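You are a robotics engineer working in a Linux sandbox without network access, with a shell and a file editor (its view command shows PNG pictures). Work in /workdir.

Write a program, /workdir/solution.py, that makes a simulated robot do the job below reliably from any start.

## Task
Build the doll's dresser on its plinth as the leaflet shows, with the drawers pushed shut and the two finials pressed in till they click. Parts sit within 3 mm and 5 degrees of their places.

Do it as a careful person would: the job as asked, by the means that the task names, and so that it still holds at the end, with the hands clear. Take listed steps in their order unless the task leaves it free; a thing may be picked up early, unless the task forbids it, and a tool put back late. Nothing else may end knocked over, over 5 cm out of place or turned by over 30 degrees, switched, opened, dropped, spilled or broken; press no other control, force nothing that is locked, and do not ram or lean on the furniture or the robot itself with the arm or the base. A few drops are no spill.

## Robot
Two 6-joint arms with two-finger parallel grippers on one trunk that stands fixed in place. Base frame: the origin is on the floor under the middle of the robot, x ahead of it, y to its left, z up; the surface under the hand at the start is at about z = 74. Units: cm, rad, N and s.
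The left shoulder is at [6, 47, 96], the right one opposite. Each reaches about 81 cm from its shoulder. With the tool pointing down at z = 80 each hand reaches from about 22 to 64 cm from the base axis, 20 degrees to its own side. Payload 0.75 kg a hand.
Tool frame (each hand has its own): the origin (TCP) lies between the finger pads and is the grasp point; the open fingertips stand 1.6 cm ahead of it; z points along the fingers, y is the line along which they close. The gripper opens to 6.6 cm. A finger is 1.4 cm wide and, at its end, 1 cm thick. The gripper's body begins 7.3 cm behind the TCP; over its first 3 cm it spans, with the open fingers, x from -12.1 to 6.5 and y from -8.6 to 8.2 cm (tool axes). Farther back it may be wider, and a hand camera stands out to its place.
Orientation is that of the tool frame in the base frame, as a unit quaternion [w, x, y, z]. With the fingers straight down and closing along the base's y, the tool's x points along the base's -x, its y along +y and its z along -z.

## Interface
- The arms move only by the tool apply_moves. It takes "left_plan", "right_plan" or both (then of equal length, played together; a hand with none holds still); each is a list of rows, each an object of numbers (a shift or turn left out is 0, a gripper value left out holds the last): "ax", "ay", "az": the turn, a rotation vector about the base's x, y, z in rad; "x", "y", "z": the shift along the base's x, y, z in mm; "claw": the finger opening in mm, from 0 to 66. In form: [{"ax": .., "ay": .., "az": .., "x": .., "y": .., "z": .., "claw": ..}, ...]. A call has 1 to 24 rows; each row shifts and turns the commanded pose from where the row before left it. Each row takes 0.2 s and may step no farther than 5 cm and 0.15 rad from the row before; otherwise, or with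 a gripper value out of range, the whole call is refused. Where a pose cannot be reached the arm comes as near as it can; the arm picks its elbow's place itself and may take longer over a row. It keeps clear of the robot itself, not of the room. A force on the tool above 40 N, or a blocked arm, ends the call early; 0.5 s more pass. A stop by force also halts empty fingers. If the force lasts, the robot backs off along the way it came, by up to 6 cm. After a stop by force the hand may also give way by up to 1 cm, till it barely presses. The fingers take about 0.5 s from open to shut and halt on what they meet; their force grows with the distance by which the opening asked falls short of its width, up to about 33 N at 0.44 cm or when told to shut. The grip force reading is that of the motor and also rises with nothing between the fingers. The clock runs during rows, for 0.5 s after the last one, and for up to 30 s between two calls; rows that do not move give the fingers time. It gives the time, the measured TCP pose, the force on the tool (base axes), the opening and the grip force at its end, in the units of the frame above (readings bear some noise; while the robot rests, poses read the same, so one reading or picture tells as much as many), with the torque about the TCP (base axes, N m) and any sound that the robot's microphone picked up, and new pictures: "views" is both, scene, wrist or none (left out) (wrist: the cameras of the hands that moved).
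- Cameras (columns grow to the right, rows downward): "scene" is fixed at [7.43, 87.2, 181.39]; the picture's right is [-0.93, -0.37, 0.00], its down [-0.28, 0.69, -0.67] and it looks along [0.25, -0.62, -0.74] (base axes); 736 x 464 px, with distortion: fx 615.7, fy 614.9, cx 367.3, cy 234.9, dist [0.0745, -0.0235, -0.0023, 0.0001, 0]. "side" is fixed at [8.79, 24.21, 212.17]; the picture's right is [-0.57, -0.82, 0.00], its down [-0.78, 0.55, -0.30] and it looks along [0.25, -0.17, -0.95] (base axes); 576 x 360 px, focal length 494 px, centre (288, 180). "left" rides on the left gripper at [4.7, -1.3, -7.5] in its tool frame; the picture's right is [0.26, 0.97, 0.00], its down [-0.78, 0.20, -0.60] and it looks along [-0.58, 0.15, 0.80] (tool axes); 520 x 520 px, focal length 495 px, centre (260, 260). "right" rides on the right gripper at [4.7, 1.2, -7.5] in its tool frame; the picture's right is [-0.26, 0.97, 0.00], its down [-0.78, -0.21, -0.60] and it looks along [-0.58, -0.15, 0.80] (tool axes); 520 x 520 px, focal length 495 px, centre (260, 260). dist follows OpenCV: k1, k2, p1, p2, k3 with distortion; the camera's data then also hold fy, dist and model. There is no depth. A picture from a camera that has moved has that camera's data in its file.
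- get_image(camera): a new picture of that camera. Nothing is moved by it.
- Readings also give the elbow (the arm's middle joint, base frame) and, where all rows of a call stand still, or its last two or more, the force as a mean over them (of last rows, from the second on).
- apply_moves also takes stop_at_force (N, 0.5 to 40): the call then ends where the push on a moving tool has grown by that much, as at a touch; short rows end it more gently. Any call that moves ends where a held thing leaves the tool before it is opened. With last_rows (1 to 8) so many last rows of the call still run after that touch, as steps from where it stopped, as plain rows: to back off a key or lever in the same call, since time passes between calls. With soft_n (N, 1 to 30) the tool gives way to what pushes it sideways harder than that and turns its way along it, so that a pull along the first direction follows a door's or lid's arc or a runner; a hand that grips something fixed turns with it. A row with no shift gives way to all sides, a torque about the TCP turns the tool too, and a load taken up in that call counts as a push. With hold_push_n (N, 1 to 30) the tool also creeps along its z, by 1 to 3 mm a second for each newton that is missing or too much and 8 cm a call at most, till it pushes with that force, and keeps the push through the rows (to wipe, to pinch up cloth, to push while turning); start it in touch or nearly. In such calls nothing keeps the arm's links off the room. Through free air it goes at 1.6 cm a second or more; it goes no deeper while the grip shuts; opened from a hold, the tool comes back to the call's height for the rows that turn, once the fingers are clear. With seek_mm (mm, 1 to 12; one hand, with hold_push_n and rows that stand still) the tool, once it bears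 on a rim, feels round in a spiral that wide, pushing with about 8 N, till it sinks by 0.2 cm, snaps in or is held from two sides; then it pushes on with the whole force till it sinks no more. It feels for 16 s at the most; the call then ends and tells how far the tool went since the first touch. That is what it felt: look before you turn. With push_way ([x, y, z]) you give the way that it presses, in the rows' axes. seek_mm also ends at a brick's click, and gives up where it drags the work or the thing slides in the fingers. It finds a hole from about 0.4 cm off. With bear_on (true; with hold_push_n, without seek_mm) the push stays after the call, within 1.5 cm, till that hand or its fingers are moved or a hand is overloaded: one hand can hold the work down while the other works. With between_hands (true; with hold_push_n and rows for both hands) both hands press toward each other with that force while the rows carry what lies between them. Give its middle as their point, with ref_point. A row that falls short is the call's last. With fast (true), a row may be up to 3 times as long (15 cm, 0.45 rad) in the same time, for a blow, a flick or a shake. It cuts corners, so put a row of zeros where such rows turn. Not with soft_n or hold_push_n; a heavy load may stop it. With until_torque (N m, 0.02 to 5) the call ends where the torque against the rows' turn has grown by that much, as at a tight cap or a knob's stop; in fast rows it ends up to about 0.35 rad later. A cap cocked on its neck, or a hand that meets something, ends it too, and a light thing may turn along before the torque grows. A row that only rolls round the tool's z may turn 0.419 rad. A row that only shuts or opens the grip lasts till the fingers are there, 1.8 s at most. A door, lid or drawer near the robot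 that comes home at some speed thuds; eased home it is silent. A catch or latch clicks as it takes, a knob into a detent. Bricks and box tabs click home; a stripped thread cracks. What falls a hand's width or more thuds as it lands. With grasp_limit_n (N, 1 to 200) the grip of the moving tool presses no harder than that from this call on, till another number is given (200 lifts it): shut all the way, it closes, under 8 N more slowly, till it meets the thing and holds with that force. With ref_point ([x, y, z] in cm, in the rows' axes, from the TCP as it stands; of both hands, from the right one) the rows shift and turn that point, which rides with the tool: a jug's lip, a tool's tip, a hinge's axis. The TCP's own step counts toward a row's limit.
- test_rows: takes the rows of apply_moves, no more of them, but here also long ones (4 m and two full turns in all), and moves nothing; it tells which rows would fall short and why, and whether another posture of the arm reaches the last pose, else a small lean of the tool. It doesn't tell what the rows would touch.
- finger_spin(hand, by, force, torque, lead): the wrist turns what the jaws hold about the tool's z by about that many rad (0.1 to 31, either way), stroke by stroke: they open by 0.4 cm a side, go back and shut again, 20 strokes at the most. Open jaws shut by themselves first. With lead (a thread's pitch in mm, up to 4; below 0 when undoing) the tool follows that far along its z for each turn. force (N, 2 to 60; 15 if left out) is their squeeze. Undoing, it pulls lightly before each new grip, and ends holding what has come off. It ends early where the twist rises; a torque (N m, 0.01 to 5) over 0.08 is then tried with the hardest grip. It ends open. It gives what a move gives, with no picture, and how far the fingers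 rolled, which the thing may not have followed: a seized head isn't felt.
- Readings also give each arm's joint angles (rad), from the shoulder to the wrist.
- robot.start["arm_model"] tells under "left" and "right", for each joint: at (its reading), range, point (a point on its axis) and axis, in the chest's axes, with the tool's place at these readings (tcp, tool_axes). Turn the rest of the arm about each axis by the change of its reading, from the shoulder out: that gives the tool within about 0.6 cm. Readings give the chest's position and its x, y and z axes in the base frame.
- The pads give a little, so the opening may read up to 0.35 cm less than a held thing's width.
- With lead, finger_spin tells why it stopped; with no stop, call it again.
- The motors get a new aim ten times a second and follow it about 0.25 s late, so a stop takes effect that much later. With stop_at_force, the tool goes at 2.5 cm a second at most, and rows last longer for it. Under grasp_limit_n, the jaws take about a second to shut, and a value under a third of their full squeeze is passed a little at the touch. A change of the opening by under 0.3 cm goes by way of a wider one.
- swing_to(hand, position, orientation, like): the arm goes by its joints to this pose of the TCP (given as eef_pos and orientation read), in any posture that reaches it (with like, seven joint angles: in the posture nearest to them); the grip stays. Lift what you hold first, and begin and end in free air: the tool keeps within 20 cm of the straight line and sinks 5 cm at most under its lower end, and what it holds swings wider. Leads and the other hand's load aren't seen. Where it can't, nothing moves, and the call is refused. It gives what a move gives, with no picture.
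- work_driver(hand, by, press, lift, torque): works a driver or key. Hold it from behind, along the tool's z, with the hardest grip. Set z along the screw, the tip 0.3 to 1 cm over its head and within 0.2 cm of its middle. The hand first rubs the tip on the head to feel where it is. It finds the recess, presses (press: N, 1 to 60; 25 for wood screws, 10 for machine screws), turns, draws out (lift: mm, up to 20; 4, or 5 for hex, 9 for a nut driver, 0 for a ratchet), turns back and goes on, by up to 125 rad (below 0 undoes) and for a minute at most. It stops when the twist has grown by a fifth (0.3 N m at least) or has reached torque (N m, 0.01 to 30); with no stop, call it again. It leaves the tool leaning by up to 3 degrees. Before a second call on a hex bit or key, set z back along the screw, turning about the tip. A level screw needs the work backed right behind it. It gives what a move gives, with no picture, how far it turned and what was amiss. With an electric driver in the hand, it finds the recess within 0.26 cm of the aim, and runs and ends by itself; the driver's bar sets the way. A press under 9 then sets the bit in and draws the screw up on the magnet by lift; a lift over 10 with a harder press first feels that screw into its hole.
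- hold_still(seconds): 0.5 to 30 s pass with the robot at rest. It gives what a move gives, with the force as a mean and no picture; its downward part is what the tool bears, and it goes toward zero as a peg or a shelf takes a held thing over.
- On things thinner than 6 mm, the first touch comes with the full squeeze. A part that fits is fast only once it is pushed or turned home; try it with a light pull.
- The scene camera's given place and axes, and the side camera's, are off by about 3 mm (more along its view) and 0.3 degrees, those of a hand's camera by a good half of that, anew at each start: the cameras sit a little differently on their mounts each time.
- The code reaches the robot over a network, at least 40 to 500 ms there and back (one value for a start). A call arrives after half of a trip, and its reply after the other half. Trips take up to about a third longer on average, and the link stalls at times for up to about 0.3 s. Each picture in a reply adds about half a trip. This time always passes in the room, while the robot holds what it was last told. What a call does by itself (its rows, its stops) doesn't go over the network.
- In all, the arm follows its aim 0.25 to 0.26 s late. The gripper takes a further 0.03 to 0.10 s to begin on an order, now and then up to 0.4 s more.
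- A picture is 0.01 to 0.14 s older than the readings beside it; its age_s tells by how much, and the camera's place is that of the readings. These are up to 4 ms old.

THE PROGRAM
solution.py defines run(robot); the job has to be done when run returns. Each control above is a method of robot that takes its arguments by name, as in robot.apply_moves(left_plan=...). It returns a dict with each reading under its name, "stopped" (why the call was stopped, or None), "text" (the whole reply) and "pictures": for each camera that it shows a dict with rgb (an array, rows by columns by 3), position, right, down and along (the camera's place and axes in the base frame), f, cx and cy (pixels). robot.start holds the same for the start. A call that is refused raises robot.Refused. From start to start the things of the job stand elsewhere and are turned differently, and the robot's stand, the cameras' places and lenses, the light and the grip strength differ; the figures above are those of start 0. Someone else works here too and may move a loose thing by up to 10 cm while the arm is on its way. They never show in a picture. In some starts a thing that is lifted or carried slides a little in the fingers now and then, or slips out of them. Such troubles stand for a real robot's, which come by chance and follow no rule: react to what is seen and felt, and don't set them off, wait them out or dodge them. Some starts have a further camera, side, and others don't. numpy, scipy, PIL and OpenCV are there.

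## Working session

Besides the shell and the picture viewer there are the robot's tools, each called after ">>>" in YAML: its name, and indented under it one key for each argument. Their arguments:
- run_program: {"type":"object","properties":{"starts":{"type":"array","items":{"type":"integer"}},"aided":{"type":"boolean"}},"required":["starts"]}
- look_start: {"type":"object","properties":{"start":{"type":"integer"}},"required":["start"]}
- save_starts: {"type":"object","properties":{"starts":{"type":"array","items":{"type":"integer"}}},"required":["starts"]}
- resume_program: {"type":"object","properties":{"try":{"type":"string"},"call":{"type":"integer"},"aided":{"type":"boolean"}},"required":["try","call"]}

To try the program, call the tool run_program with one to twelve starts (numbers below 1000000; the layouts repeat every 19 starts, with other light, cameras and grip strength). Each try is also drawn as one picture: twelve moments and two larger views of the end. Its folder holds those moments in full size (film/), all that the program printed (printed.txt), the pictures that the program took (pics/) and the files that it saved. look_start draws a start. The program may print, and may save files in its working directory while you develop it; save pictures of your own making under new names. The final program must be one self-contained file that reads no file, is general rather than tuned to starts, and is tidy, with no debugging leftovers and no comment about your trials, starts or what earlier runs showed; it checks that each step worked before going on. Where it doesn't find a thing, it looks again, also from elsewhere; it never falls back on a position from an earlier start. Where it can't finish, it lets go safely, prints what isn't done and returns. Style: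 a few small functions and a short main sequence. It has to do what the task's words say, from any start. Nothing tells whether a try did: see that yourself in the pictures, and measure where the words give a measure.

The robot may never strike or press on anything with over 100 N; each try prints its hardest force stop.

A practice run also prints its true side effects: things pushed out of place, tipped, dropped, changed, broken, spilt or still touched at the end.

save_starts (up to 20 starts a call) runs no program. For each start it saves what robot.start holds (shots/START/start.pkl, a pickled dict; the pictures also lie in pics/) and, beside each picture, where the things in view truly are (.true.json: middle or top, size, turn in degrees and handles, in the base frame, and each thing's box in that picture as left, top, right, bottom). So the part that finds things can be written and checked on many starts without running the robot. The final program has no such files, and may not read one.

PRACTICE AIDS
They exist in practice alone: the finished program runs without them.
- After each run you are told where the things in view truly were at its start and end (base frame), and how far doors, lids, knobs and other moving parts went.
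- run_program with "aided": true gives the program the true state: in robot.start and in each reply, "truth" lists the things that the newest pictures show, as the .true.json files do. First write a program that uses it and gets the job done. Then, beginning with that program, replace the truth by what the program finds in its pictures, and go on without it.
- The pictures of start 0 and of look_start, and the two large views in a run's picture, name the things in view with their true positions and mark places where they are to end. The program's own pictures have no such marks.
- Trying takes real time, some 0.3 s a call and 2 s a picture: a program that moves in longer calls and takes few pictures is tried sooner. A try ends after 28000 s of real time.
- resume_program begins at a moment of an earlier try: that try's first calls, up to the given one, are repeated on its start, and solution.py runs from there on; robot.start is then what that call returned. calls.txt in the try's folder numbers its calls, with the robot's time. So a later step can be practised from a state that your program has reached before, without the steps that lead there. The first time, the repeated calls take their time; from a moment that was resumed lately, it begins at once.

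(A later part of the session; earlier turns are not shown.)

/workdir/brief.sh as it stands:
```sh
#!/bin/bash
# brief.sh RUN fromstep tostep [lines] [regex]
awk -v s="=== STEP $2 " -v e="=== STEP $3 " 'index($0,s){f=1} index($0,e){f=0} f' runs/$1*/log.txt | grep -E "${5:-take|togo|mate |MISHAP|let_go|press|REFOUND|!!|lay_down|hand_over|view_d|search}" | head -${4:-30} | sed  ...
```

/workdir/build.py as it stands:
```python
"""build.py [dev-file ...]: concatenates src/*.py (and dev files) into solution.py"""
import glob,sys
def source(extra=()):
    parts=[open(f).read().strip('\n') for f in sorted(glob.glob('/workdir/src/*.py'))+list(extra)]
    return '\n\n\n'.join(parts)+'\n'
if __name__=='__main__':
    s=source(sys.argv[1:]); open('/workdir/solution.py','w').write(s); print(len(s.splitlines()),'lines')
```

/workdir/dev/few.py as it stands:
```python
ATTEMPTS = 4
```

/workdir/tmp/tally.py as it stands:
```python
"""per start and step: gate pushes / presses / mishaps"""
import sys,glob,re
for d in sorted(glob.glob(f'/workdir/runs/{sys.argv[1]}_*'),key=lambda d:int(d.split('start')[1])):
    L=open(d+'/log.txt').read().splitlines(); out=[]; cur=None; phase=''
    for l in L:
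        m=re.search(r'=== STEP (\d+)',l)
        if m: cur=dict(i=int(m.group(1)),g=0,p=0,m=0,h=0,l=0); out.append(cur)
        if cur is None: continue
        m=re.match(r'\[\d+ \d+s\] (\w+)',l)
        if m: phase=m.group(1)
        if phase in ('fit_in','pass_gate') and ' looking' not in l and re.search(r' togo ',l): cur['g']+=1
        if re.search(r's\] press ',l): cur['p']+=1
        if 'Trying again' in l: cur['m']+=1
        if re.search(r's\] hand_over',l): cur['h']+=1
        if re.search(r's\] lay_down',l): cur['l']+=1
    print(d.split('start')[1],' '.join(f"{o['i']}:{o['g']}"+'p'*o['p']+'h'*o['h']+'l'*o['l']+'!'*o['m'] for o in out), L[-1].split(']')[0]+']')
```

>>> run_program:
  starts: [38]
  aided: true

```text
start 38: the program ran to its end; ended at 100 s after 37 calls; force stops 0; side effects: none; picture: runs/018_start38/film.png
truly, at the start (base frame, cm): cupboard side middle [37.7, 20.0, 81.1], turned -90.0 degrees; cupboard side middle [37.7, 24.7, 81.1], turned -90.0 degrees; cupboard side middle [37.7, 29.4, 81.1], turned -90.0 degrees; drawer shelf middle [50.5, -10.7, 77.6], turned -90.0 degrees; dresser worktop middle [59.2, -10.7, 77.8], turned -90.0 degrees; back panel middle [60.8, 33.0, 85.0], turned -90.0 degrees; red doll drawer middle [44.5, 11.7, 78.0], turned -108.0 degrees; red doll drawer middle [46.3, 29.0, 78.0], turned -63.0 degrees; blue doll drawer middle [45.5, -23.3, 78.0], turned -90.0 degrees; blue doll drawer middle [36.5, -23.3, 78.0], turned -90.0 degrees; rack side middle [37.4, 34.5, 81.6], turned -90.0 degrees; rack side middle [37.4, 39.0, 81.6], turned -90.0 degrees; plate shelf middle [36.5, -10.7, 77.6], turned -90.0 degrees; plate shelf middle [54.9, 29.0, 77.6], turned -90.0 degrees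; cornice middle [43.0, -10.7, 77.8], turned -90.0 degrees; finial middle [54.5, -23.3, 78.3], turned -90.0 degrees
truly, at the end (base frame, cm): cupboard side middle [53.6, 1.3, 81.4], turned -90.0 degrees; cupboard side middle [37.6, 24.7, 81.1], turned -90.0 degrees; cupboard side middle [37.6, 29.4, 81.1], turned -90.0 degrees; drawer shelf middle [50.4, -10.7, 77.6], turned -90.0 degrees; dresser worktop middle [59.2, -10.7, 77.8], turned -90.0 degrees; back panel middle [60.8, 33.0, 85.0], turned -90.0 degrees; red doll drawer middle [44.5, 11.7, 78.0], turned -108.0 degrees; red doll drawer middle [46.3, 29.0, 78.0], turned -63.0 degrees; blue doll drawer middle [45.5, -23.3, 78.0], turned -90.0 degrees; blue doll drawer middle [36.5, -23.3, 78.0], turned -90.0 degrees; rack side middle [37.4, 34.5, 81.6], turned -90.0 degrees; rack side middle [37.4, 39.0, 81.6], turned -90.0 degrees; plate shelf middle [36.5, -10.7, 77.6], turned -90.0 degrees; plate shelf middle [54.9, 29.0, 77.6], turned -90.0 degrees; cornice middle [43.0, -10.7, 77.8], turned -90.0 degrees; finial middle [54.5, -23.3, 78.3], turned -90.0 degrees
[37 100s] real 150 cpu 16 step 0 | The dresser is built.
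```

```bash
cd /workdir && python3 build.py dev/log.py dev/few.py && rm -rf tmp/src_017 tmp/src_019 runs/017_* && cp -r src tmp/src_019
```

```text
2154 lines
```

>>> run_program:
  starts: [38,39,40,41,42,43,44,45,56,47,53,55]
  aided: true

```text
start 38: the program ran to its end; ended at 1594 s after 596 calls; force stops 0; side effects: dr ledge1 is still touched; picture: runs/019_start38/film.png
truly, at the start (base frame, cm): cupboard side middle [37.7, 20.0, 81.1], turned -90.0 degrees; cupboard side middle [37.7, 24.7, 81.1], turned -90.0 degrees; cupboard side middle [37.7, 29.4, 81.1], turned -90.0 degrees; drawer shelf middle [50.5, -10.7, 77.6], turned -90.0 degrees; dresser worktop middle [59.2, -10.7, 77.8], turned -90.0 degrees; back panel middle [60.8, 33.0, 85.0], turned -90.0 degrees; red doll drawer middle [44.5, 11.7, 78.0], turned -108.0 degrees; red doll drawer middle [46.3, 29.0, 78.0], turned -63.0 degrees; blue doll drawer middle [45.5, -23.3, 78.0], turned -90.0 degrees; blue doll drawer middle [36.5, -23.3, 78.0], turned -90.0 degrees; rack side middle [37.4, 34.5, 81.6], turned -90.0 degrees; rack side middle [37.4, 39.0, 81.6], turned -90.0 degrees; plate shelf middle [36.5, -10.7, 77.6], turned -90.0 degrees; plate shelf middle [54.9, 29.0, 77.6], turned -90.0 degrees; cornice middle [43.0, -10.7, 77.8], turned -90.0 degrees; finial middle [54.5, -23.3, 78.3], turned -90.0 degrees
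truly, at the end (base frame, cm): cupboard side middle [53.7, 1.3, 81.4], turned -90.0 degrees; cupboard side middle [53.7, 7.5, 81.4], turned -90.0 degrees; cupboard side middle [53.7, 13.7, 81.4], turned -90.0 degrees; drawer shelf middle [53.7, 7.5, 81.4], turned -90.0 degrees; dresser worktop middle [54.1, 7.5, 85.4], turned -90.0 degrees; back panel middle [56.3, 7.4, 85.4], turned -90.0 degrees; red doll drawer middle [53.1, 10.6, 79.4], turned -90.0 degrees; red doll drawer middle [53.1, 4.4, 79.4], turned -90.0 degrees; blue doll drawer middle [53.1, 4.4, 83.2], turned -90.0 degrees; blue doll drawer middle [53.1, 10.6, 83.2], turned -90.0 degrees; rack side middle [54.8, 1.3, 89.9], turned -89.0 degrees; rack side middle [54.8, 13.7, 89.9], turned -90.0 degrees; plate shelf middle [51.8, 7.2, 87.3], turned -74.0 degrees; plate shelf middle [50.5, 6.8, 88.9], turned -89.0 degrees; cornice middle [43.1, -10.7, 77.8], turned -90.0 degrees; finial middle [54.5, -23.3, 78.3], turned -90.0 degrees
[596 1593s] real 2659 cpu 299 step 12 | Trying again: the red drawer has shifted in the fingers. | Trying again: the plate shelf is not in its joints. | Trying again: the plate shelf is not to be seen in the right hand. | Trying again: the plate shelf has shifted in the fingers. | Trying again: the plate shelf is not to be seen in the right hand. | Not done: plate shelf, plate shelf, cornice, finial, finial.

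start 39: the program ran to its end; ended at 1626 s after 639 calls; force stops 0; side effects: none; picture: runs/019_start39/film.png
truly, at the start (base frame, cm): cupboard side middle [32.7, 20.0, 81.1], turned -90.0 degrees; cupboard side middle [32.7, 24.7, 81.1], turned -90.0 degrees; cupboard side middle [32.7, 29.4, 81.1], turned -90.0 degrees; drawer shelf middle [45.5, -10.7, 77.6], turned -90.0 degrees; dresser worktop middle [54.2, -10.7, 77.8], turned -90.0 degrees; back panel middle [55.8, 33.0, 85.0], turned -90.0 degrees; red doll drawer middle [38.9, 13.7, 78.0], turned 41.0 degrees; red doll drawer middle [43.4, 28.6, 78.0], turned 104.0 degrees; blue doll drawer middle [38.4, 2.2, 78.0], turned 56.0 degrees; blue doll drawer middle [31.5, -23.3, 78.0], turned -90.0 degrees; rack side middle [32.4, 34.5, 81.6], turned -90.0 degrees; rack side middle [32.4, 39.0, 81.6], turned -90.0 degrees; plate shelf middle [31.5, -10.7, 77.6], turned -90.0 degrees; plate shelf middle [49.9, 29.0, 77.6], turned -90.0 degrees; cornice middle [38.0, -10.7, 77.8], turned -90.0 degrees; finial middle [49.5, -23.3, 78.3], turned -90.0 degrees
truly, at the end (base frame, cm): cupboard side middle [48.7, 1.3, 81.4], turned -90.0 degrees; cupboard side middle [48.7, 7.5, 81.4], turned -90.0 degrees; cupboard side middle [48.7, 13.7, 81.4], turned -90.0 degrees; drawer shelf middle [48.7, 7.5, 81.4], turned -90.0 degrees; dresser worktop middle [49.1, 7.5, 85.4], turned -90.0 degrees; back panel middle [51.3, 7.5, 85.4], turned -90.0 degrees; red doll drawer middle [48.1, 10.5, 79.4], turned -90.0 degrees; red doll drawer middle [48.1, 4.4, 79.4], turned -90.0 degrees; blue doll drawer middle [48.1, 4.4, 83.2], turned -90.0 degrees; blue doll drawer middle [48.1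, 10.6, 83.2], turned -90.0 degrees; rack side middle [49.8, 1.3, 89.9], turned -90.0 degrees; rack side middle [49.8, 13.7, 89.9], turned -90.0 degrees; plate shelf middle [49.7, 7.5, 88.6], turned -90.0 degrees; plate shelf middle [49.7, 7.5, 91.4], turned -90.0 degrees; cornice middle [49.9, 7.5, 94.4], turned -90.0 degrees; finial middle [49.9, 11.5, 95.7], turned -51.0 degrees
[639 1626s] real 2586 cpu 229 step 16 | Trying again: the plate shelf has shifted in the fingers. | The dresser is built.

start 40: the program ran to its end; ended at 1664 s after 714 calls; force stops 0; side effects: none; picture: runs/019_start40/film.png
truly, at the start (base frame, cm): cupboard side middle [32.7, 15.0, 81.1], turned -90.0 degrees; cupboard side middle [32.7, 19.7, 81.1], turned -90.0 degrees; cupboard side middle [32.7, 24.4, 81.1], turned -90.0 degrees; drawer shelf middle [45.5, -15.7, 77.6], turned -90.0 degrees; dresser worktop middle [54.2, -15.7, 77.8], turned -90.0 degrees; back panel middle [55.8, 28.0, 85.0], turned -90.0 degrees; red doll drawer middle [37.1, 7.7, 78.0], turned 8.0 degrees; red doll drawer middle [39.8, 31.4, 78.0], turned 120.0 degrees; blue doll drawer middle [43.9, -27.6, 78.0], turned -105.0 degrees; blue doll drawer middle [30.6, -27.6, 78.0], turned 75.0 degrees; rack side middle [32.4, 29.5, 81.6], turned -90.0 degrees; rack side middle [32.4, 34.0, 81.6], turned -90.0 degrees; plate shelf middle [31.5, -15.7, 77.6], turned -90.0 degrees; plate shelf middle [49.9, 24.0, 77.6], turned -90.0 degrees; cornice middle [38.0, -15.7, 77.8], turned -90.0 degrees; finial middle [49.5, -28.3, 78.3], turned -90.0 degrees
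truly, at the end (base frame, cm): cupboard side middle [48.7, -3.8, 81.4], turned -90.0 degrees; cupboard side middle [48.7, 2.4, 81.4], turned -90.0 degrees; cupboard side middle [48.7, 8.7, 81.4], turned -90.0 degrees; drawer shelf middle [48.7, 2.5, 81.4], turned -90.0 degrees; dresser worktop middle [49.1, 2.4, 85.4], turned -90.0 degrees; back panel middle [51.3, 2.4, 85.4], turned -90.0 degrees; red doll drawer middle [48.1, 5.5, 79.4], turned -90.0 degrees; red doll drawer middle [48.1, -0.7, 79.4], turned -90.0 degrees; blue doll drawer middle [48.1, 5.6, 83.2], turned -90.0 degrees; blue doll drawer middle [48.1, -0.7, 83.2], turned -90.0 degrees; rack side middle [49.8, -3.7, 89.9], turned -90.0 degrees; rack side middle [49.8, 8.7, 89.9], turned -90.0 degrees; plate shelf middle [49.8, 2.5, 88.6], turned -90.0 degrees; plate shelf middle [49.8, 2.5, 91.4], turned -90.0 degrees; cornice middle [50.0, 2.5, 94.4], turned -90.0 degrees; finial middle [49.9, 6.5, 95.7], turned -90.0 degrees
[714 1664s] real 2836 cpu 273 step 13 | Trying again: the red drawer has shifted in the fingers. | Trying again: the finial has shifted in the fingers. | The dresser is built.

start 41: the program ran to its end; ended at 2363 s after 799 calls; force stops 0; side effects: none; picture: runs/019_start41/film.png
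truly, at the start (base frame, cm): cupboard side middle [37.7, 25.0, 81.1], turned -90.0 degrees; cupboard side middle [37.7, 29.7, 81.1], turned -90.0 degrees; cupboard side middle [37.7, 34.4, 81.1], turned -90.0 degrees; drawer shelf middle [50.5, -5.7, 77.6], turned -90.0 degrees; dresser worktop middle [59.2, -5.7, 77.8], turned -90.0 degrees; back panel middle [60.8, 38.0, 85.0], turned -90.0 degrees; red doll drawer middle [38.2, 8.0, 78.0], turned -173.0 degrees; red doll drawer middle [47.5, 41.3, 78.0], turned -117.0 degrees; blue doll drawer middle [45.5, -18.3, 78.0], turned -90.0 degrees; blue doll drawer middle [36.5, -18.3, 78.0], turned -90.0 degrees; rack side middle [37.4, 39.5, 81.6], turned -90.0 degrees; rack side middle [37.4, 44.0, 81.6], turned -90.0 degrees; plate shelf middle [36.5, -5.7, 77.6], turned -90.0 degrees; plate shelf middle [54.9, 34.0, 77.6], turned -90.0 degrees; cornice middle [43.0, -5.7, 77.8], turned -90.0 degrees; finial middle [54.5, -18.3, 78.3], turned -90.0 degrees
truly, at the end (base frame, cm): cupboard side middle [53.3, 6.1, 81.4], turned -90.0 degrees; cupboard side middle [53.3, 12.3, 81.4], turned -90.0 degrees; cupboard side middle [53.4, 18.5, 81.4], turned -90.0 degrees; drawer shelf middle [53.3, 12.3, 81.4], turned -90.0 degrees; dresser worktop middle [53.7, 12.3, 85.4], turned -90.0 degrees; back panel middle [55.9, 12.2, 85.4], turned -90.0 degrees; red doll drawer middle [52.7, 9.2, 79.4], turned -90.0 degrees; red doll drawer middle [52.7, 15.4, 79.4], turned -90.0 degrees; blue doll drawer middle [52.7, 9.2, 83.2], turned -90.0 degrees; blue doll drawer middle [52.7, 15.4, 83.2], turned -90.0 degrees; rack side middle [54.4, 6.1, 89.9], turned -91.0 degrees; rack side middle [54.4, 18.5, 89.9], turned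 -90.0 degrees; plate shelf middle [54.3, 12.3, 88.6], turned -91.0 degrees; plate shelf middle [54.4, 12.3, 91.4], turned -90.0 degrees; cornice middle [54.6, 12.3, 94.4], turned -90.0 degrees; finial middle [54.5, 8.3, 95.7], turned -49.0 degrees
[799 2363s] real 4319 cpu 1079 step 16 | Trying again: the back panel is not where it was. | Trying again: the blue drawer is not to be seen in the left hand. | Trying again: the plate shelf is not in its joints. | Trying again: the finial is not to be seen in the right hand. | Trying again: the finial is not where it was. | Trying again: the finial is not to be seen in the right hand. | The dresser is built.

start 42: the program ran to its end; ended at 1252 s after 480 calls; force stops 0; side effects: none; picture: runs/019_start42/film.png
truly, at the start (base frame, cm): cupboard side middle [32.7, 30.0, 81.1], turned -90.0 degrees; cupboard side middle [32.7, 34.7, 81.1], turned -90.0 degrees; cupboard side middle [32.7, 39.4, 81.1], turned -90.0 degrees; drawer shelf middle [45.5, -0.7, 77.6], turned -90.0 degrees; dresser worktop middle [54.2, -0.7, 77.8], turned -90.0 degrees; back panel middle [55.8, 43.0, 85.0], turned -90.0 degrees; red doll drawer middle [32.1, 20.6, 78.0], turned 40.0 degrees; red doll drawer middle [39.6, 35.6, 78.0], turned 0.0 degrees; blue doll drawer middle [40.5, -13.3, 78.0], turned -90.0 degrees; blue doll drawer middle [31.5, -13.3, 78.0], turned -90.0 degrees; rack side middle [32.4, 44.5, 81.6], turned -90.0 degrees; rack side middle [32.4, 49.0, 81.6], turned -90.0 degrees; plate shelf middle [31.5, -0.7, 77.6], turned -90.0 degrees; plate shelf middle [49.9, 39.0, 77.6], turned -90.0 degrees; cornice middle [38.0, -0.7, 77.8], turned -90.0 degrees; finial middle [49.5, -13.3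, 78.3], turned -90.0 degrees
truly, at the end (base frame, cm): cupboard side middle [48.7, 11.3, 81.4], turned -90.0 degrees; cupboard side middle [48.7, 17.5, 81.4], turned -90.0 degrees; cupboard side middle [48.7, 23.7, 81.4], turned -90.0 degrees; drawer shelf middle [48.7, 17.5, 81.4], turned -90.0 degrees; dresser worktop middle [49.1, 17.5, 85.4], turned -90.0 degrees; back panel middle [51.3, 17.4, 85.4], turned -90.0 degrees; red doll drawer middle [48.1, 20.5, 79.4], turned -90.0 degrees; red doll drawer middle [48.1, 14.4, 79.4], turned -90.0 degrees; blue doll drawer middle [48.1, 20.6, 83.2], turned -89.0 degrees; blue doll drawer middle [48.1, 14.4, 83.2], turned -90.0 degrees; rack side middle [49.8, 11.3, 89.9], turned -90.0 degrees; rack side middle [49.8, 23.7, 89.9], turned -91.0 degrees; plate shelf middle [41.2, 43.1, 77.7], turned 168.0 degrees; plate shelf middle [49.9, 39.0, 77.6], turned -90.0 degrees; cornice middle [38.1, -0.7, 77.8], turned -90.0 degrees; finial middle [49.5, -13.3, 78.3], turned -90.0 degrees
[480 1252s] real 1912 cpu 169 step 12 | Trying again: the plate shelf has shifted in the fingers. | Trying again: the plate shelf is not to be seen in the left hand. | Trying again: the plate shelf is not to be seen in the left hand. | Trying again: the plate shelf is not to be seen in the left hand. | Not done: plate shelf, plate shelf, cornice, finial, finial.

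start 43: the program ran to its end; ended at 1723 s after 701 calls; force stops 2, the hardest at 40 N; side effects: none; picture: runs/019_start43/film.png
truly, at the start (base frame, cm): cupboard side middle [32.7, 15.0, 81.1], turned -90.0 degrees; cupboard side middle [32.7, 19.7, 81.1], turned -90.0 degrees; cupboard side middle [32.7, 24.4, 81.1], turned -90.0 degrees; drawer shelf middle [45.5, -15.7, 77.6], turned -90.0 degrees; dresser worktop middle [54.2, -15.7, 77.8], turned -90.0 degrees; back panel middle [55.8, 28.0, 85.0], turned -90.0 degrees; red doll drawer middle [43.2, 30.8, 78.0], turned -70.0 degrees; red doll drawer middle [40.3, 6.3, 78.0], turned -103.0 degrees; blue doll drawer middle [39.4, -2.2, 78.0], turned 120.0 degrees; blue doll drawer middle [30.7, -4.4, 78.0], turned -3.0 degrees; rack side middle [32.4, 29.5, 81.6], turned -90.0 degrees; rack side middle [32.4, 34.0, 81.6], turned -90.0 degrees; plate shelf middle [31.5, -15.7, 77.6], turned -90.0 degrees; plate shelf middle [49.9, 24.0, 77.6], turned -90.0 degrees; cornice middle [38.0, -15.7, 77.8], turned -90.0 degrees; finial middle [49.5, -28.3, 78.3], turned -90.0 degrees
truly, at the end (base frame, cm): cupboard side middle [48.7, -3.7, 81.4], turned -90.0 degrees; cupboard side middle [48.7, 2.5, 81.4], turned -90.0 degrees; cupboard side middle [48.7, 8.7, 81.4], turned -90.0 degrees; drawer shelf middle [48.7, 2.5, 81.4], turned -90.0 degrees; dresser worktop middle [49.0, 2.5, 85.4], turned -90.0 degrees; back panel middle [51.3, 2.5, 85.4], turned -90.0 degrees; red doll drawer middle [48.1, 5.7, 79.4], turned -90.0 degrees; red doll drawer middle [48.1, -0.6, 79.4], turned -90.0 degrees; blue doll drawer middle [48.1, -0.6, 83.2], turned -90.0 degrees; blue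 doll drawer middle [48.1, 5.6, 83.2], turned -91.0 degrees; rack side middle [49.8, -3.7, 89.9], turned -90.0 degrees; rack side middle [49.8, 8.7, 89.9], turned -90.0 degrees; plate shelf middle [49.8, 2.5, 88.6], turned -90.0 degrees; plate shelf middle [49.7, 2.5, 91.4], turned -90.0 degrees; cornice middle [49.9, 2.5, 94.4], turned -90.0 degrees; finial middle [49.9, -1.5, 95.7], turned -90.0 degrees
[701 1723s] real 2953 cpu 263 step 12 | Trying again: the fingers do not get round the red drawer. | Trying again: the left arm stopped: stopped in row 7 (left hand): the force on the tool passed its limit at 40 N (the readings are from after the stop); the commanded pose is now the measured one. | Trying again: the left arm stopped: stopped in row 7 (left hand): the force on the tool passed its limit at 40 N (the readings are from after the stop); the commanded pose is now the measured one. | The dresser is built.

start 44: the program ran to its end; ended at 683 s after 291 calls; force stops 0; side effects: dr back is still touched; picture: runs/019_start44/film.png
truly, at the start (base frame, cm): cupboard side middle [42.7, 30.0, 81.1], turned -90.0 degrees; cupboard side middle [42.7, 34.7, 81.1], turned -90.0 degrees; cupboard side middle [42.7, 39.4, 81.1], turned -90.0 degrees; drawer shelf middle [55.5, -0.7, 77.6], turned -90.0 degrees; dresser worktop middle [64.2, -0.7, 77.8], turned -90.0 degrees; back panel middle [65.8, 43.0, 85.0], turned -90.0 degrees; red doll drawer middle [47.7, 14.1, 78.0], turned -105.0 degrees; red doll drawer middle [49.7, 45.7, 78.0], turned -112.0 degrees; blue doll drawer middle [50.5, -13.3, 78.0], turned -90.0 degrees; blue doll drawer middle [41.5, -13.3, 78.0], turned -90.0 degrees; rack side middle [42.4, 44.5,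 81.6], turned -90.0 degrees; rack side middle [42.4, 49.0, 81.6], turned -90.0 degrees; plate shelf middle [41.5, -0.7, 77.6], turned -90.0 degrees; plate shelf middle [59.9, 39.0, 77.6], turned -90.0 degrees; cornice middle [48.0, -0.7, 77.8], turned -90.0 degrees; finial middle [59.5, -13.3, 78.3], turned -90.0 degrees
truly, at the end (base frame, cm): cupboard side middle [58.4, 11.5, 81.4], turned -89.0 degrees; cupboard side middle [58.4, 17.7, 81.4], turned -89.0 degrees; cupboard side middle [58.3, 23.9, 81.4], turned -89.0 degrees; drawer shelf middle [58.3, 17.7, 81.4], turned -89.0 degrees; dresser worktop middle [58.7, 17.6, 85.4], turned -89.0 degrees; back panel middle [65.0, 43.1, 86.8], turned -89.0 degrees; red doll drawer middle [51.7, 34.5, 78.0], turned -90.0 degrees; red doll drawer middle [49.2, 45.8, 78.0], turned -112.0 degrees; blue doll drawer middle [50.4, -13.2, 78.0], turned -90.0 degrees; blue doll drawer middle [41.4, -13.3, 78.0], turned -90.0 degrees; rack side middle [41.9, 44.5, 81.6], turned -90.0 degrees; rack side middle [41.9, 49.0, 81.6], turned -90.0 degrees; plate shelf middle [41.4, -0.7, 77.6], turned -90.0 degrees; plate shelf middle [59.5, 39.2, 77.6], turned -90.0 degrees; cornice middle [47.9, -0.6, 77.8], turned -90.0 degrees; finial middle [59.4, -13.1, 78.3], turned -90.0 degrees
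[291 682s] real 1218 cpu 125 step 5 | Trying again: the left arm was held up. | Trying again: the left arm was held up. | Trying again: the left arm was held up. | Trying again: the fingers do not get round the back panel. | Trying again: the fingers do not get round the back panel. | Trying again: the fingers do not get round the back panel. | Trying again: the left arm was held up. | Not done: back panel, red drawer, red drawer, blue drawer, blue drawer, rack side, rack side, plate shelf, plate shelf, cornice, finial, finial.

start 45: the program ran to its end; ended at 1527 s after 687 calls; force stops 0; side effects: none; picture: runs/019_start45/film.png
truly, at the start (base frame, cm): cupboard side middle [37.7, 15.0, 81.1], turned -90.0 degrees; cupboard side middle [37.7, 19.7, 81.1], turned -90.0 degrees; cupboard side middle [37.7, 24.4, 81.1], turned -90.0 degrees; drawer shelf middle [50.5, -15.7, 77.6], turned -90.0 degrees; dresser worktop middle [59.2, -15.7, 77.8], turned -90.0 degrees; back panel middle [60.8, 28.0, 85.0], turned -90.0 degrees; red doll drawer middle [48.6, 18.9, 78.0], turned 0.0 degrees; red doll drawer middle [48.9, 32.5, 78.0], turned 174.0 degrees; blue doll drawer middle [45.5, -28.3, 78.0], turned -90.0 degrees; blue doll drawer middle [45.6, 4.0, 78.0], turned -92.0 degrees; rack side middle [37.4, 29.5, 81.6], turned -90.0 degrees; rack side middle [37.4, 34.0, 81.6], turned -90.0 degrees; plate shelf middle [36.5, -15.7, 77.6], turned -90.0 degrees; plate shelf middle [54.9, 24.0, 77.6], turned -90.0 degrees; cornice middle [43.0, -15.7, 77.8], turned -90.0 degrees; finial middle [54.5, -28.3, 78.3], turned -90.0 degrees
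truly, at the end (base frame, cm): cupboard side middle [53.7, -3.7, 81.4], turned -90.0 degrees; cupboard side middle [53.7, 2.5, 81.4], turned -90.0 degrees; cupboard side middle [53.7, 8.7, 81.4], turned -90.0 degrees; drawer shelf middle [53.7, 2.5, 81.4], turned -90.0 degrees; dresser worktop middle [54.1, 2.5, 85.4], turned -90.0 degrees; back panel middle [56.3, 2.5, 85.4], turned -90.0 degrees; red doll drawer middle [53.1, 5.6, 79.4], turned -90.0 degrees; red doll drawer middle [53.1, -0.6, 79.4], turned -90.0 degrees; blue doll drawer middle [53.1, -0.6, 83.2], turned -91.0 degrees; blue doll drawer middle [53.1, 5.6, 83.2], turned -90.0 degrees; rack side middle [54.8, 8.7, 89.9], turned -90.0 degrees; rack side middle [54.8, -3.7, 89.9], turned -90.0 degrees; plate shelf middle [54.6, 2.5, 88.6], turned -90.0 degrees; plate shelf middle [54.8, 2.5, 91.4], turned -90.0 degrees; cornice middle [54.9, 2.5, 94.4], turned -90.0 degrees; finial middle [54.9, -1.5, 95.7], turned -90.0 degrees
[687 1527s] real 2553 cpu 233 step 13 | The dresser is built.

start 56: the program ran to its end; ended at 1749 s after 714 calls; force stops 0; side effects: none; picture: runs/019_start56/film.png
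truly, at the start (base frame, cm): cupboard side middle [42.7, 20.0, 81.1], turned -90.0 degrees; cupboard side middle [42.7, 24.7, 81.1], turned -90.0 degrees; cupboard side middle [42.7, 29.4, 81.1], turned -90.0 degrees; drawer shelf middle [55.5, -10.7, 77.6], turned -90.0 degrees; dresser worktop middle [64.2, -10.7, 77.8], turned -90.0 degrees; back panel middle [65.8, 33.0, 85.0], turned -90.0 degrees; red doll drawer middle [42.9, 5.7, 78.0], turned -113.0 degrees; red doll drawer middle [50.5, 32.4, 78.0], turned 6.0 degrees; blue doll drawer middle [49.2, -23.6, 78.0], turned 167.0 degrees; blue doll drawer middle [40.5, -24.0, 78.0], turned -171.0 degrees; rack side middle [42.4, 34.5, 81.6], turned -90.0 degrees; rack side middle [42.4, 39.0, 81.6], turned -90.0 degrees; plate shelf middle [41.5, -10.7, 77.6], turned -90.0 degrees; plate shelf middle [59.9, 29.0, 77.6], turned -90.0 degrees; cornice middle [48.0, -10.7, 77.8], turned -90.0 degrees; finial middle [59.5, -23.3, 78.3], turned -90.0 degrees
truly, at the end (base frame, cm): cupboard side middle [58.7, 1.3, 81.4], turned -90.0 degrees; cupboard side middle [58.7, 7.5, 81.4], turned -90.0 degrees; cupboard side middle [58.7, 13.7, 81.4], turned -90.0 degrees; drawer shelf middle [58.7, 7.5, 81.4], turned -90.0 degrees; dresser worktop middle [59.1, 7.5, 85.4], turned -90.0 degrees; back panel middle [61.3, 7.5, 85.4], turned -90.0 degrees; red doll drawer middle [58.1, 10.5, 79.4], turned -90.0 degrees; red doll drawer middle [58.1, 4.4, 79.4], turned -90.0 degrees; blue doll drawer middle [58.1, 10.6, 83.2], turned -90.0 degrees; blue doll drawer middle [58.1, 4.3, 83.2], turned -90.0 degrees; rack side middle [59.8, 1.3, 89.9], turned -90.0 degrees; rack side middle [59.8, 13.7, 89.9], turned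 -90.0 degrees; plate shelf middle [45.9, 20.6, 77.7], turned 145.0 degrees; plate shelf middle [59.8, 7.5, 88.6], turned -90.0 degrees; cornice middle [48.1, -10.7, 77.8], turned -90.0 degrees; finial middle [59.5, -23.3, 78.3], turned -90.0 degrees
[714 1749s] real 3164 cpu 437 step 13 |  free way for the left arm. | Trying again: the plate shelf is not in its joints. | Trying again: the plate shelf is not to be seen in the right hand. | Trying again: the plate shelf cannot be brought to its place as it lies. | Trying again: the plate shelf cannot be brought to its place as it lies. | Trying again: the plate shelf cannot be brought to its place as it lies. | Trying again: the plate shelf cannot be brought to its place as it lies. | Not done: plate shelf, cornice, finial, finial.

start 47: the program ran to its end; ended at 1205 s after 451 calls; force stops 0; side effects: none; picture: runs/019_start47/film.png
truly, at the start (base frame, cm): cupboard side middle [32.7, 15.0, 81.1], turned -90.0 degrees; cupboard side middle [32.7, 19.7, 81.1], turned -90.0 degrees; cupboard side middle [32.7, 24.4, 81.1], turned -90.0 degrees; drawer shelf middle [45.5, -15.7, 77.6], turned -90.0 degrees; dresser worktop middle [54.2, -15.7, 77.8], turned -90.0 degrees; back panel middle [55.8, 28.0, 85.0], turned -90.0 degrees; red doll drawer middle [33.1, 5.6, 78.0], turned -103.0 degrees; red doll drawer middle [39.7, 32.2, 78.0], turned 175.0 degrees; blue doll drawer middle [43.8, -27.4, 78.0], turned -94.0 degrees; blue doll drawer middle [31.5, -28.3, 78.0], turned -90.0 degrees; rack side middle [32.4, 29.5, 81.6], turned -90.0 degrees; rack side middle [32.4, 34.0, 81.6], turned -90.0 degrees; plate shelf middle [31.5, -15.7, 77.6], turned -90.0 degrees; plate shelf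 middle [49.9, 24.0, 77.6], turned -90.0 degrees; cornice middle [38.0, -15.7, 77.8], turned -90.0 degrees; finial middle [49.5, -28.3, 78.3], turned -90.0 degrees
truly, at the end (base frame, cm): cupboard side middle [48.7, -3.7, 81.4], turned -90.0 degrees; cupboard side middle [48.7, 2.5, 81.4], turned -90.0 degrees; cupboard side middle [48.7, 8.7, 81.4], turned -90.0 degrees; drawer shelf middle [48.7, 2.5, 81.4], turned -90.0 degrees; dresser worktop middle [56.8, 3.3, 79.5], turned -85.0 degrees; back panel middle [59.6, 3.5, 76.4], turned -87.0 degrees; red doll drawer middle [48.1, 5.6, 79.4], turned -90.0 degrees; red doll drawer middle [47.9, -0.6, 79.4], turned -90.0 degrees; blue doll drawer middle [48.1, -0.6, 83.2], turned -89.0 degrees; blue doll drawer middle [43.3, 3.3, 79.2], turned -84.0 degrees; rack side middle [32.4, 29.5, 81.6], turned -90.0 degrees; rack side middle [32.4, 34.0, 81.6], turned -90.0 degrees; plate shelf middle [31.5, -15.7, 77.6], turned -90.0 degrees; plate shelf middle [49.9, 24.0, 77.6], turned -90.0 degrees; cornice middle [38.1, -15.7, 77.8], turned -90.0 degrees; finial middle [49.5, -28.3, 78.3], turned -90.0 degrees
[451 1205s] real 2003 cpu 369 step 4 | Trying again: the right arm cannot go straight there. | Trying again: the right arm was held up. | Trying again: no worktop is to be seen. | Trying again: no worktop is to be seen. | Not done: worktop, back panel, blue drawer, rack side, rack side, plate shelf, plate shelf, cornice, finial, finial.

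start 53: the program ran to its end; ended at 2705 s after 951 calls; force stops 0; side effects: dr finial1 on the floor; picture: runs/019_start53/film.png
truly, at the start (base frame, cm): cupboard side middle [37.7, 25.0, 81.1], turned -90.0 degrees; cupboard side middle [37.7, 29.7, 81.1], turned -90.0 degrees; cupboard side middle [37.7, 34.4, 81.1], turned -90.0 degrees; drawer shelf middle [50.5, -5.7, 77.6], turned -90.0 degrees; dresser worktop middle [59.2, -5.7, 77.8], turned -90.0 degrees; back panel middle [60.8, 38.0, 85.0], turned -90.0 degrees; red doll drawer middle [41.4, 8.6, 78.0], turned -114.0 degrees; red doll drawer middle [42.8, 43.6, 78.0], turned 90.0 degrees; blue doll drawer middle [45.5, -18.3, 78.0], turned -90.0 degrees; blue doll drawer middle [37.5, -18.1, 78.0], turned 25.0 degrees; rack side middle [37.4, 39.5, 81.6], turned -90.0 degrees; rack side middle [37.4, 44.0, 81.6], turned -90.0 degrees; plate shelf middle [36.5, -5.7, 77.6], turned -90.0 degrees; plate shelf middle [54.9, 34.0, 77.6], turned -90.0 degrees; cornice middle [43.0, -5.7, 77.8], turned -90.0 degrees; finial middle [54.5, -18.3, 78.3], turned -90.0 degrees
truly, at the end (base frame, cm): cupboard side middle [53.7, 6.3, 81.4], turned -90.0 degrees; cupboard side middle [53.7, 12.5, 81.4], turned -90.0 degrees; cupboard side middle [53.7, 18.7, 81.4], turned -90.0 degrees; drawer shelf middle [53.7, 12.5, 81.4], turned -90.0 degrees; dresser worktop middle [54.1, 12.5, 85.4], turned -90.0 degrees; back panel middle [56.3, 12.5, 85.4], turned -90.0 degrees; red doll drawer middle [53.1, 15.5, 79.4], turned -90.0 degrees; red doll drawer middle [53.1, 9.3, 79.4], turned -90.0 degrees; blue doll drawer middle [53.1, 9.3, 83.2], turned -90.0 degrees; blue doll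 drawer middle [53.1, 15.6, 83.2], turned -90.0 degrees; rack side middle [54.8, 6.3, 89.9], turned -90.0 degrees; rack side middle [54.8, 18.7, 89.9], turned -90.0 degrees; plate shelf middle [54.8, 12.5, 88.6], turned -90.0 degrees; plate shelf middle [54.3, 12.5, 91.4], turned -91.0 degrees; cornice middle [54.9, 12.5, 94.4], turned -90.0 degrees; finial middle [54.9, 8.5, 95.7], turned -50.0 degrees
[951 2703s] real 4268 cpu 594 step 13 | gain: the plate shelf is not in its joints. | Trying again: the plate shelf is not where it was. | Trying again: the finial is not to be seen in the right hand. | Trying again: the finial is not to be seen in the right hand. | Trying again: the finial is not to be seen in the right hand. | Trying again: there is no room to lay the finial down. | Trying again: there is no room to lay the finial down. | Trying again: there is no room to lay the finial down. | Not done: plate shelf, finial, finial.

start 55: the program ran to its end; ended at 1391 s after 584 calls; force stops 0; side effects: none; picture: runs/019_start55/film.png
truly, at the start (base frame, cm): cupboard side middle [37.7, 25.0, 81.1], turned -90.0 degrees; cupboard side middle [37.7, 29.7, 81.1], turned -90.0 degrees; cupboard side middle [37.7, 34.4, 81.1], turned -90.0 degrees; drawer shelf middle [50.5, -5.7, 77.6], turned -90.0 degrees; dresser worktop middle [59.2, -5.7, 77.8], turned -90.0 degrees; back panel middle [60.8, 38.0, 85.0], turned -90.0 degrees; red doll drawer middle [45.6, 7.2, 78.0], turned 78.0 degrees; red doll drawer middle [41.0, 19.4, 78.0], turned -29.0 degrees; blue doll drawer middle [45.5, -18.3, 78.0], turned -90.0 degrees; blue doll drawer middle [36.5, -18.3, 78.0], turned -90.0 degrees; rack side middle [37.4, 39.5, 81.6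], turned -90.0 degrees; rack side middle [37.4, 44.0, 81.6], turned -90.0 degrees; plate shelf middle [36.5, -5.7, 77.6], turned -90.0 degrees; plate shelf middle [54.9, 34.0, 77.6], turned -90.0 degrees; cornice middle [43.0, -5.7, 77.8], turned -90.0 degrees; finial middle [54.5, -18.3, 78.3], turned -90.0 degrees
truly, at the end (base frame, cm): cupboard side middle [53.7, 6.3, 81.4], turned -90.0 degrees; cupboard side middle [53.7, 12.5, 81.4], turned -90.0 degrees; cupboard side middle [53.7, 18.7, 81.4], turned -90.0 degrees; drawer shelf middle [53.7, 12.5, 81.4], turned -90.0 degrees; dresser worktop middle [54.0, 12.5, 85.4], turned -90.0 degrees; back panel middle [56.3, 12.4, 85.4], turned -90.0 degrees; red doll drawer middle [53.1, 15.6, 79.4], turned -90.0 degrees; red doll drawer middle [53.1, 9.3, 79.4], turned -90.0 degrees; blue doll drawer middle [53.1, 9.3, 83.2], turned -90.0 degrees; blue doll drawer middle [53.1, 15.6, 83.2], turned -90.0 degrees; rack side middle [54.7, 6.3, 89.9], turned -90.0 degrees; rack side middle [54.3, 18.6, 90.0], turned -90.0 degrees; plate shelf middle [46.8, 28.4, 78.4], turned -179.0 degrees; plate shelf middle [54.8, 34.0, 77.6], turned -88.0 degrees; cornice middle [43.1, -5.7, 77.8], turned -90.0 degrees; finial middle [54.5, -18.3, 78.3], turned -90.0 degrees
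[584 1391s] real 2241 cpu 244 step 12 | Trying again: the drawer shelf is not to be seen in the right hand. | Trying again: the drawer shelf is not to be seen in the right hand. | Trying again: the plate shelf is not to be seen in the left hand. | Trying again: the plate shelf has shifted in the fingers. | Trying again: the plate shelf is not in its joints. | Trying again: the plate shelf is not to be seen in the left hand. | Not done: plate shelf, plate shelf, cornice, finial, finial.
```

```bash
cd /workdir; python3 tmp/tally.py 019; for s in 38 39 40 41 42 43 44 45 47 53 55 56; do echo "$s: $(grep -c 'heard.*snap' runs/019_start$s/log.txt) snaps; $(grep -o "heard: [^']*" runs/019_start$s/log.txt | sort | uniq -c | tr -s ' ' | tr '\n' ';')"; done
```

```text
38 0:2 1:2 2:2 3:3pll 4:4 5:4 6:2p 7:3p! 8:4p 9:2pl 10:2 11:2 12:6hhhh!!!! [596 1593s]
39 0:2 1:2 2:2 3:3phl 4:3 5:4 6:2pl 7:2p 8:2p 9:2pl 10:3 11:3 12:5ph! 13:3ph 14:2 15:2 16:3 [639 1626s]
40 0:5 1:2 2:2 3:3ppl 4:2 5:5p 6:3pl! 7:5p 8:2p 9:2p 10:2 11:2 12:4ph 13:3ph 14:3p 15:4p! 16:5 13:0p [714 1664s]
41 0:2 1:2 2:2 3:3phh 4:2h 5:4! 6:2p 7:2pl 8:3pll! 9:2pl 10:2 11:2 12:3ph 13:10ph! 14:2 15:1 16:2llll!!! [799 2363s]
42 0:3 1:2 2:2 3:3p 4:2 5:7 6:2p 7:2p 8:2pl 9:2pl 10:2 11:2 12:4hl!!!! [480 1252s]
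43 0:2 1:2 2:3 3:3pl 4:2 5:6 6:2pl 7:3pl!!! 8:2p 9:5p 10:2 11:2 12:4ph 13:8ph 14:2 15:2 16:2 12:0p [701 1723s]
44 0:5 1:2 2:2 3:5phhl!!! 4:2h 5:0!!!! [291 682s]
45 0:5 1:2 2:2 3:3pll 4:2 5:6 6:2p 7:2pl 8:2p 9:2p 10:2h 11:2 12:4ph 13:5ph 14:2 15:2 16:2 13:0p [687 1527s]
47 0:5 1:3 2:3 3:3p 4:2 5:4 6:2p 7:2p 8:2p 9:2p!!! 4:0! [451 1205s]
53 0:3 1:2 2:5 3:3phh 4:2h 5:5 6:2pl 7:2p 8:2pl 9:3pl! 10:6 11:3 12:4ph 13:3ph 14:2 15:1 16:0! 13:0p!! 15:4ppp!! 13:0l!!!! [951 2703s]
55 0:2 1:2 2:2 3:3phhhh!! 4:2h 5:4 6:2pl 7:2p 8:2pl 9:2pl 10:2 11:2 12:7hll!!!! [584 1391s]
56 0:7hh! 1:13 2:2 3:4ph 4:2h 5:5p 6:3p 7:2p 8:2pl 9:4pl 10:5! 11:3 12:9phhhh!! 13:0!!!! [714 1749s]
38: 0 snaps; 
39: 2 snaps;  2 heard: snap;
40: 2 snaps;  2 heard: snap;
41: 2 snaps;  2 heard: snap;
42: 0 snaps; 
43: 2 snaps;  2 heard: snap;
44: 0 snaps; 
45: 2 snaps;  2 heard: snap;
47: 0 snaps; 
53: 1 snaps;  1 heard: snap; 1 heard: thud; 1 heard: thud, thud, thud;
55: 0 snaps; 
56: 0 snaps; 
```

```bash
cd /workdir && W=135 ./brief.sh 019_start38 12 13 60
```

```text
449 take ps at [-17.5 -18.2 1.1] right w2.4 at [ 0. -4.8 0. ] z[ 0. 0.1 -0.99] cam[ 0. -1. -0.1]
450 !! apply_moves None ["right joints allow a turn about the tool's z of: [4.014, -2.094]"] 
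451 !! apply_moves None ["right joints allow a turn about the tool's z of: [3.84, -2.094]"] 
453 !! apply_moves None ["right joints allow a turn about the tool's z of: [3.84, -2.094]"] 
454 !! apply_moves None ["right joints allow a turn about the tool's z of: [3.84, -2.094]"] 
455 !! apply_moves None ["right joints allow a turn about the tool's z of: [3.84, -2.094]"] 
456 !! apply_moves None ["right joints allow a turn about the tool's z of: [3.84, -2.094]"] 
456 hand_over 
457 !! apply_moves None ["right joints allow a turn about the tool's z of: [3.665, -2.443]"] 
458 !! apply_moves None ["right joints allow a turn about the tool's z of: [3.665, -2.443]"] 
459 take ps at [-14.33 -0.78 8.46] left w0.6 at [-0.9 1.5 0. ] z[1. 0. 0.] cam[ 0. -1. 0.]
460 !! apply_moves None ["left joints allow a turn about the tool's z of: [4.014, -1.92]"] 
463 !! apply_moves None ["left joints allow a turn about the tool's z of: [4.014, -1.92]"] 
464 !! apply_moves None ["left joints allow a turn about the tool's z of: [4.014, -2.094]"] 
465 !! apply_moves None ["left joints allow a turn about the tool's z of: [4.014, -2.094]"] 
466 !! apply_moves None ["right joints allow a turn about the tool's z of: [3.491, -2.443]"] 
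467 !! apply_moves None ["right joints allow a turn about the tool's z of: [3.665, -2.443]"] 
468 !! apply_moves None ["right joints allow a turn about the tool's z of: [3.665, -2.443]"] 
469 !! apply_moves None ["right joints allow a turn about the tool's z of: [3.491, -2.443]"] 
470 !! apply_moves None ["left joints allow a turn about the tool's z of: [3.142, -2.793]"] 
471 !! apply_moves None ["left joints allow a turn about the tool's z of: [2.094, -3.84]"] 
472 !! apply_moves None ["left joints allow a turn about the tool's z of: [1.396, -4.538]"] 
473 !! apply_moves None ["left joints allow a turn about the tool's z of: [0.873, -5.061]"] 
475 ps 90/150 togo 3.38 off -31.5 -0.7 +2.0|-0.6 -0.9 +2.7 T +0.5 -0.3 -0.5 yaw 3 tilt 1
475 REFOUND ps 90/150 -> 95/144 by -0.2 +0.0 +0.1|+0.0 -0.0 +0.1 T +0.4 -0.5 -0.5 yaw 3 tilt 1
475 REFOUND rs 22/41 -> 28/43 by -0.4 -0.4 -0.1|+0.0 +0.3 -0.0 T +0.8 +0.3 +0.2 yaw -1 tilt 0
476 !! apply_moves None ["left joints allow a turn about the tool's z of: [0.873, -5.061]"] 
477 !! apply_moves None ["left joints allow a turn about the tool's z of: [0.873, -5.061]"] 
478 !! apply_moves None ["left joints allow a turn about the tool's z of: [0.873, -5.061]"] 
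480 ps 84/137 togo 2.04 off -20.6 -0.7 +0.3|+0.2 -0.1 -0.1 T -0.4 -0.3 +0.2 yaw 0 tilt 1
480 REFOUND rs 25/44 -> 24/31 by -0.5 -0.6 +0.1|+0.3 +0.3 +0.1 T +0.6 +0.0 +0.0 yaw -1 tilt 1
481 !! apply_moves None ["left joints allow a turn about the tool's z of: [0.873, -5.061]"] 
482 !! apply_moves None ["left joints allow a turn about the tool's z of: [0.873, -5.061]"] 
483 !! apply_moves None ["left joints allow a turn about the tool's z of: [0.873, -5.061]"] 
484 !! apply_moves None ["left joints allow a turn about the tool's z of: [0.873, -5.061]"] 
486 ps 101/129 togo 0.94 off -9.1 -0.9 +0.4|+0.1 +0.1 -0.1 T +0.1 -0.1 +0.1 yaw 0 tilt 1
486 mate rs [ 0.8 -6.2 13.4] 80/105 off +0.4 -0.7 +0.2|+1.5 +1.2 +0.2 T -0.4 -1.3 -0.2 yaw -1 tilt 2
487 !! apply_moves None ["left joints allow a turn about the tool's z of: [0.873, -5.061]"] 
489 ps 77/122 togo 0.74 off -6.6 -0.4 -0.7|+0.1 +0.1 +0.1 T +1.6 -1.6 +1.2 yaw 0 tilt 1
489 mate worktop [0. 0. 8.9] 187/209 off +1.3 -0.2 +0.1|+0.1 +2.4 -0.1 T +2.7 -0.8 +0.9 yaw -1 tilt 3
489 mate back panel [2.23 0. 8.9 ] 53/59 off +0.3 -1.9 +0.0|-0.2 +0.1 -0.1 T +3.4 +0.9 -0.0 yaw 0 tilt 2
489 mate rs [ 0.8 -6.2 13.4] 84/107 off +1.1 -2.2 +0.2|+2.0 +1.8 +0.5 T +2.9 +0.2 -0.2 yaw -1 tilt 3
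489 mate rs [ 0.8 6.2 13.4] 3/24 off +0.6 -2.2 +0.0|-0.7 -0.3 +0.2 T +5.4 -0.8 -0.0 yaw -1 tilt 4
489 let_go 
490 !! apply_moves None ["left joints allow a turn about the tool's z of: [0.873, -5.061]"] 
491 !! apply_moves None ["left joints allow a turn about the tool's z of: [0.873, -5.061]"] 
492 !! apply_moves None ["left joints allow a turn about the tool's z of: [0.873, -5.061]"] 
494 ps 17/185 togo 0.42 off -4.8 +0.0 -0.1|-2.7 -0.1 +0.0 T -30.2 -6.0 -3.4 yaw 21 tilt 3
494 mate rs [ 0.8 -6.2 13.4] 70/93 off -0.9 +3.2 -0.1|-2.1 -0.8 +0.2 T -0.1 -1.2 +0.1 yaw 0 tilt 3
494 view_dresser 
495 !! apply_moves None ["left joints allow a turn about the tool's z of: [2.269, -3.665]"] 
496 !! apply_moves None ["left joints allow a turn about the tool's z of: [3.491, -2.618]"] 
497 !! apply_moves None ["right joints allow a turn about the tool's z of: [3.316, -2.793]"] 
499 ps 21/242 togo 0.59 off -6.7 +1.7 +0.1|-0.4 +0.1 -0.1 T -25.3 -2.7 -13.6 yaw 16 tilt 11
499 mate rs [ 0.8 -6.2 13.4] 90/108 off -1.8 +2.0 -0.0|-2.7 -1.0 +0.1 T -0.2 +0.0 +0.0 yaw 0 tilt 3
499 search ['ps'] -> []
499 search ['ps'] -> []
499 MISHAP in seat the ps is not in its joints
500 !! apply_moves None ["left joints allow a turn about the tool's z of: [2.443, -3.665]"] 
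501 search ['ps'] -> []
```

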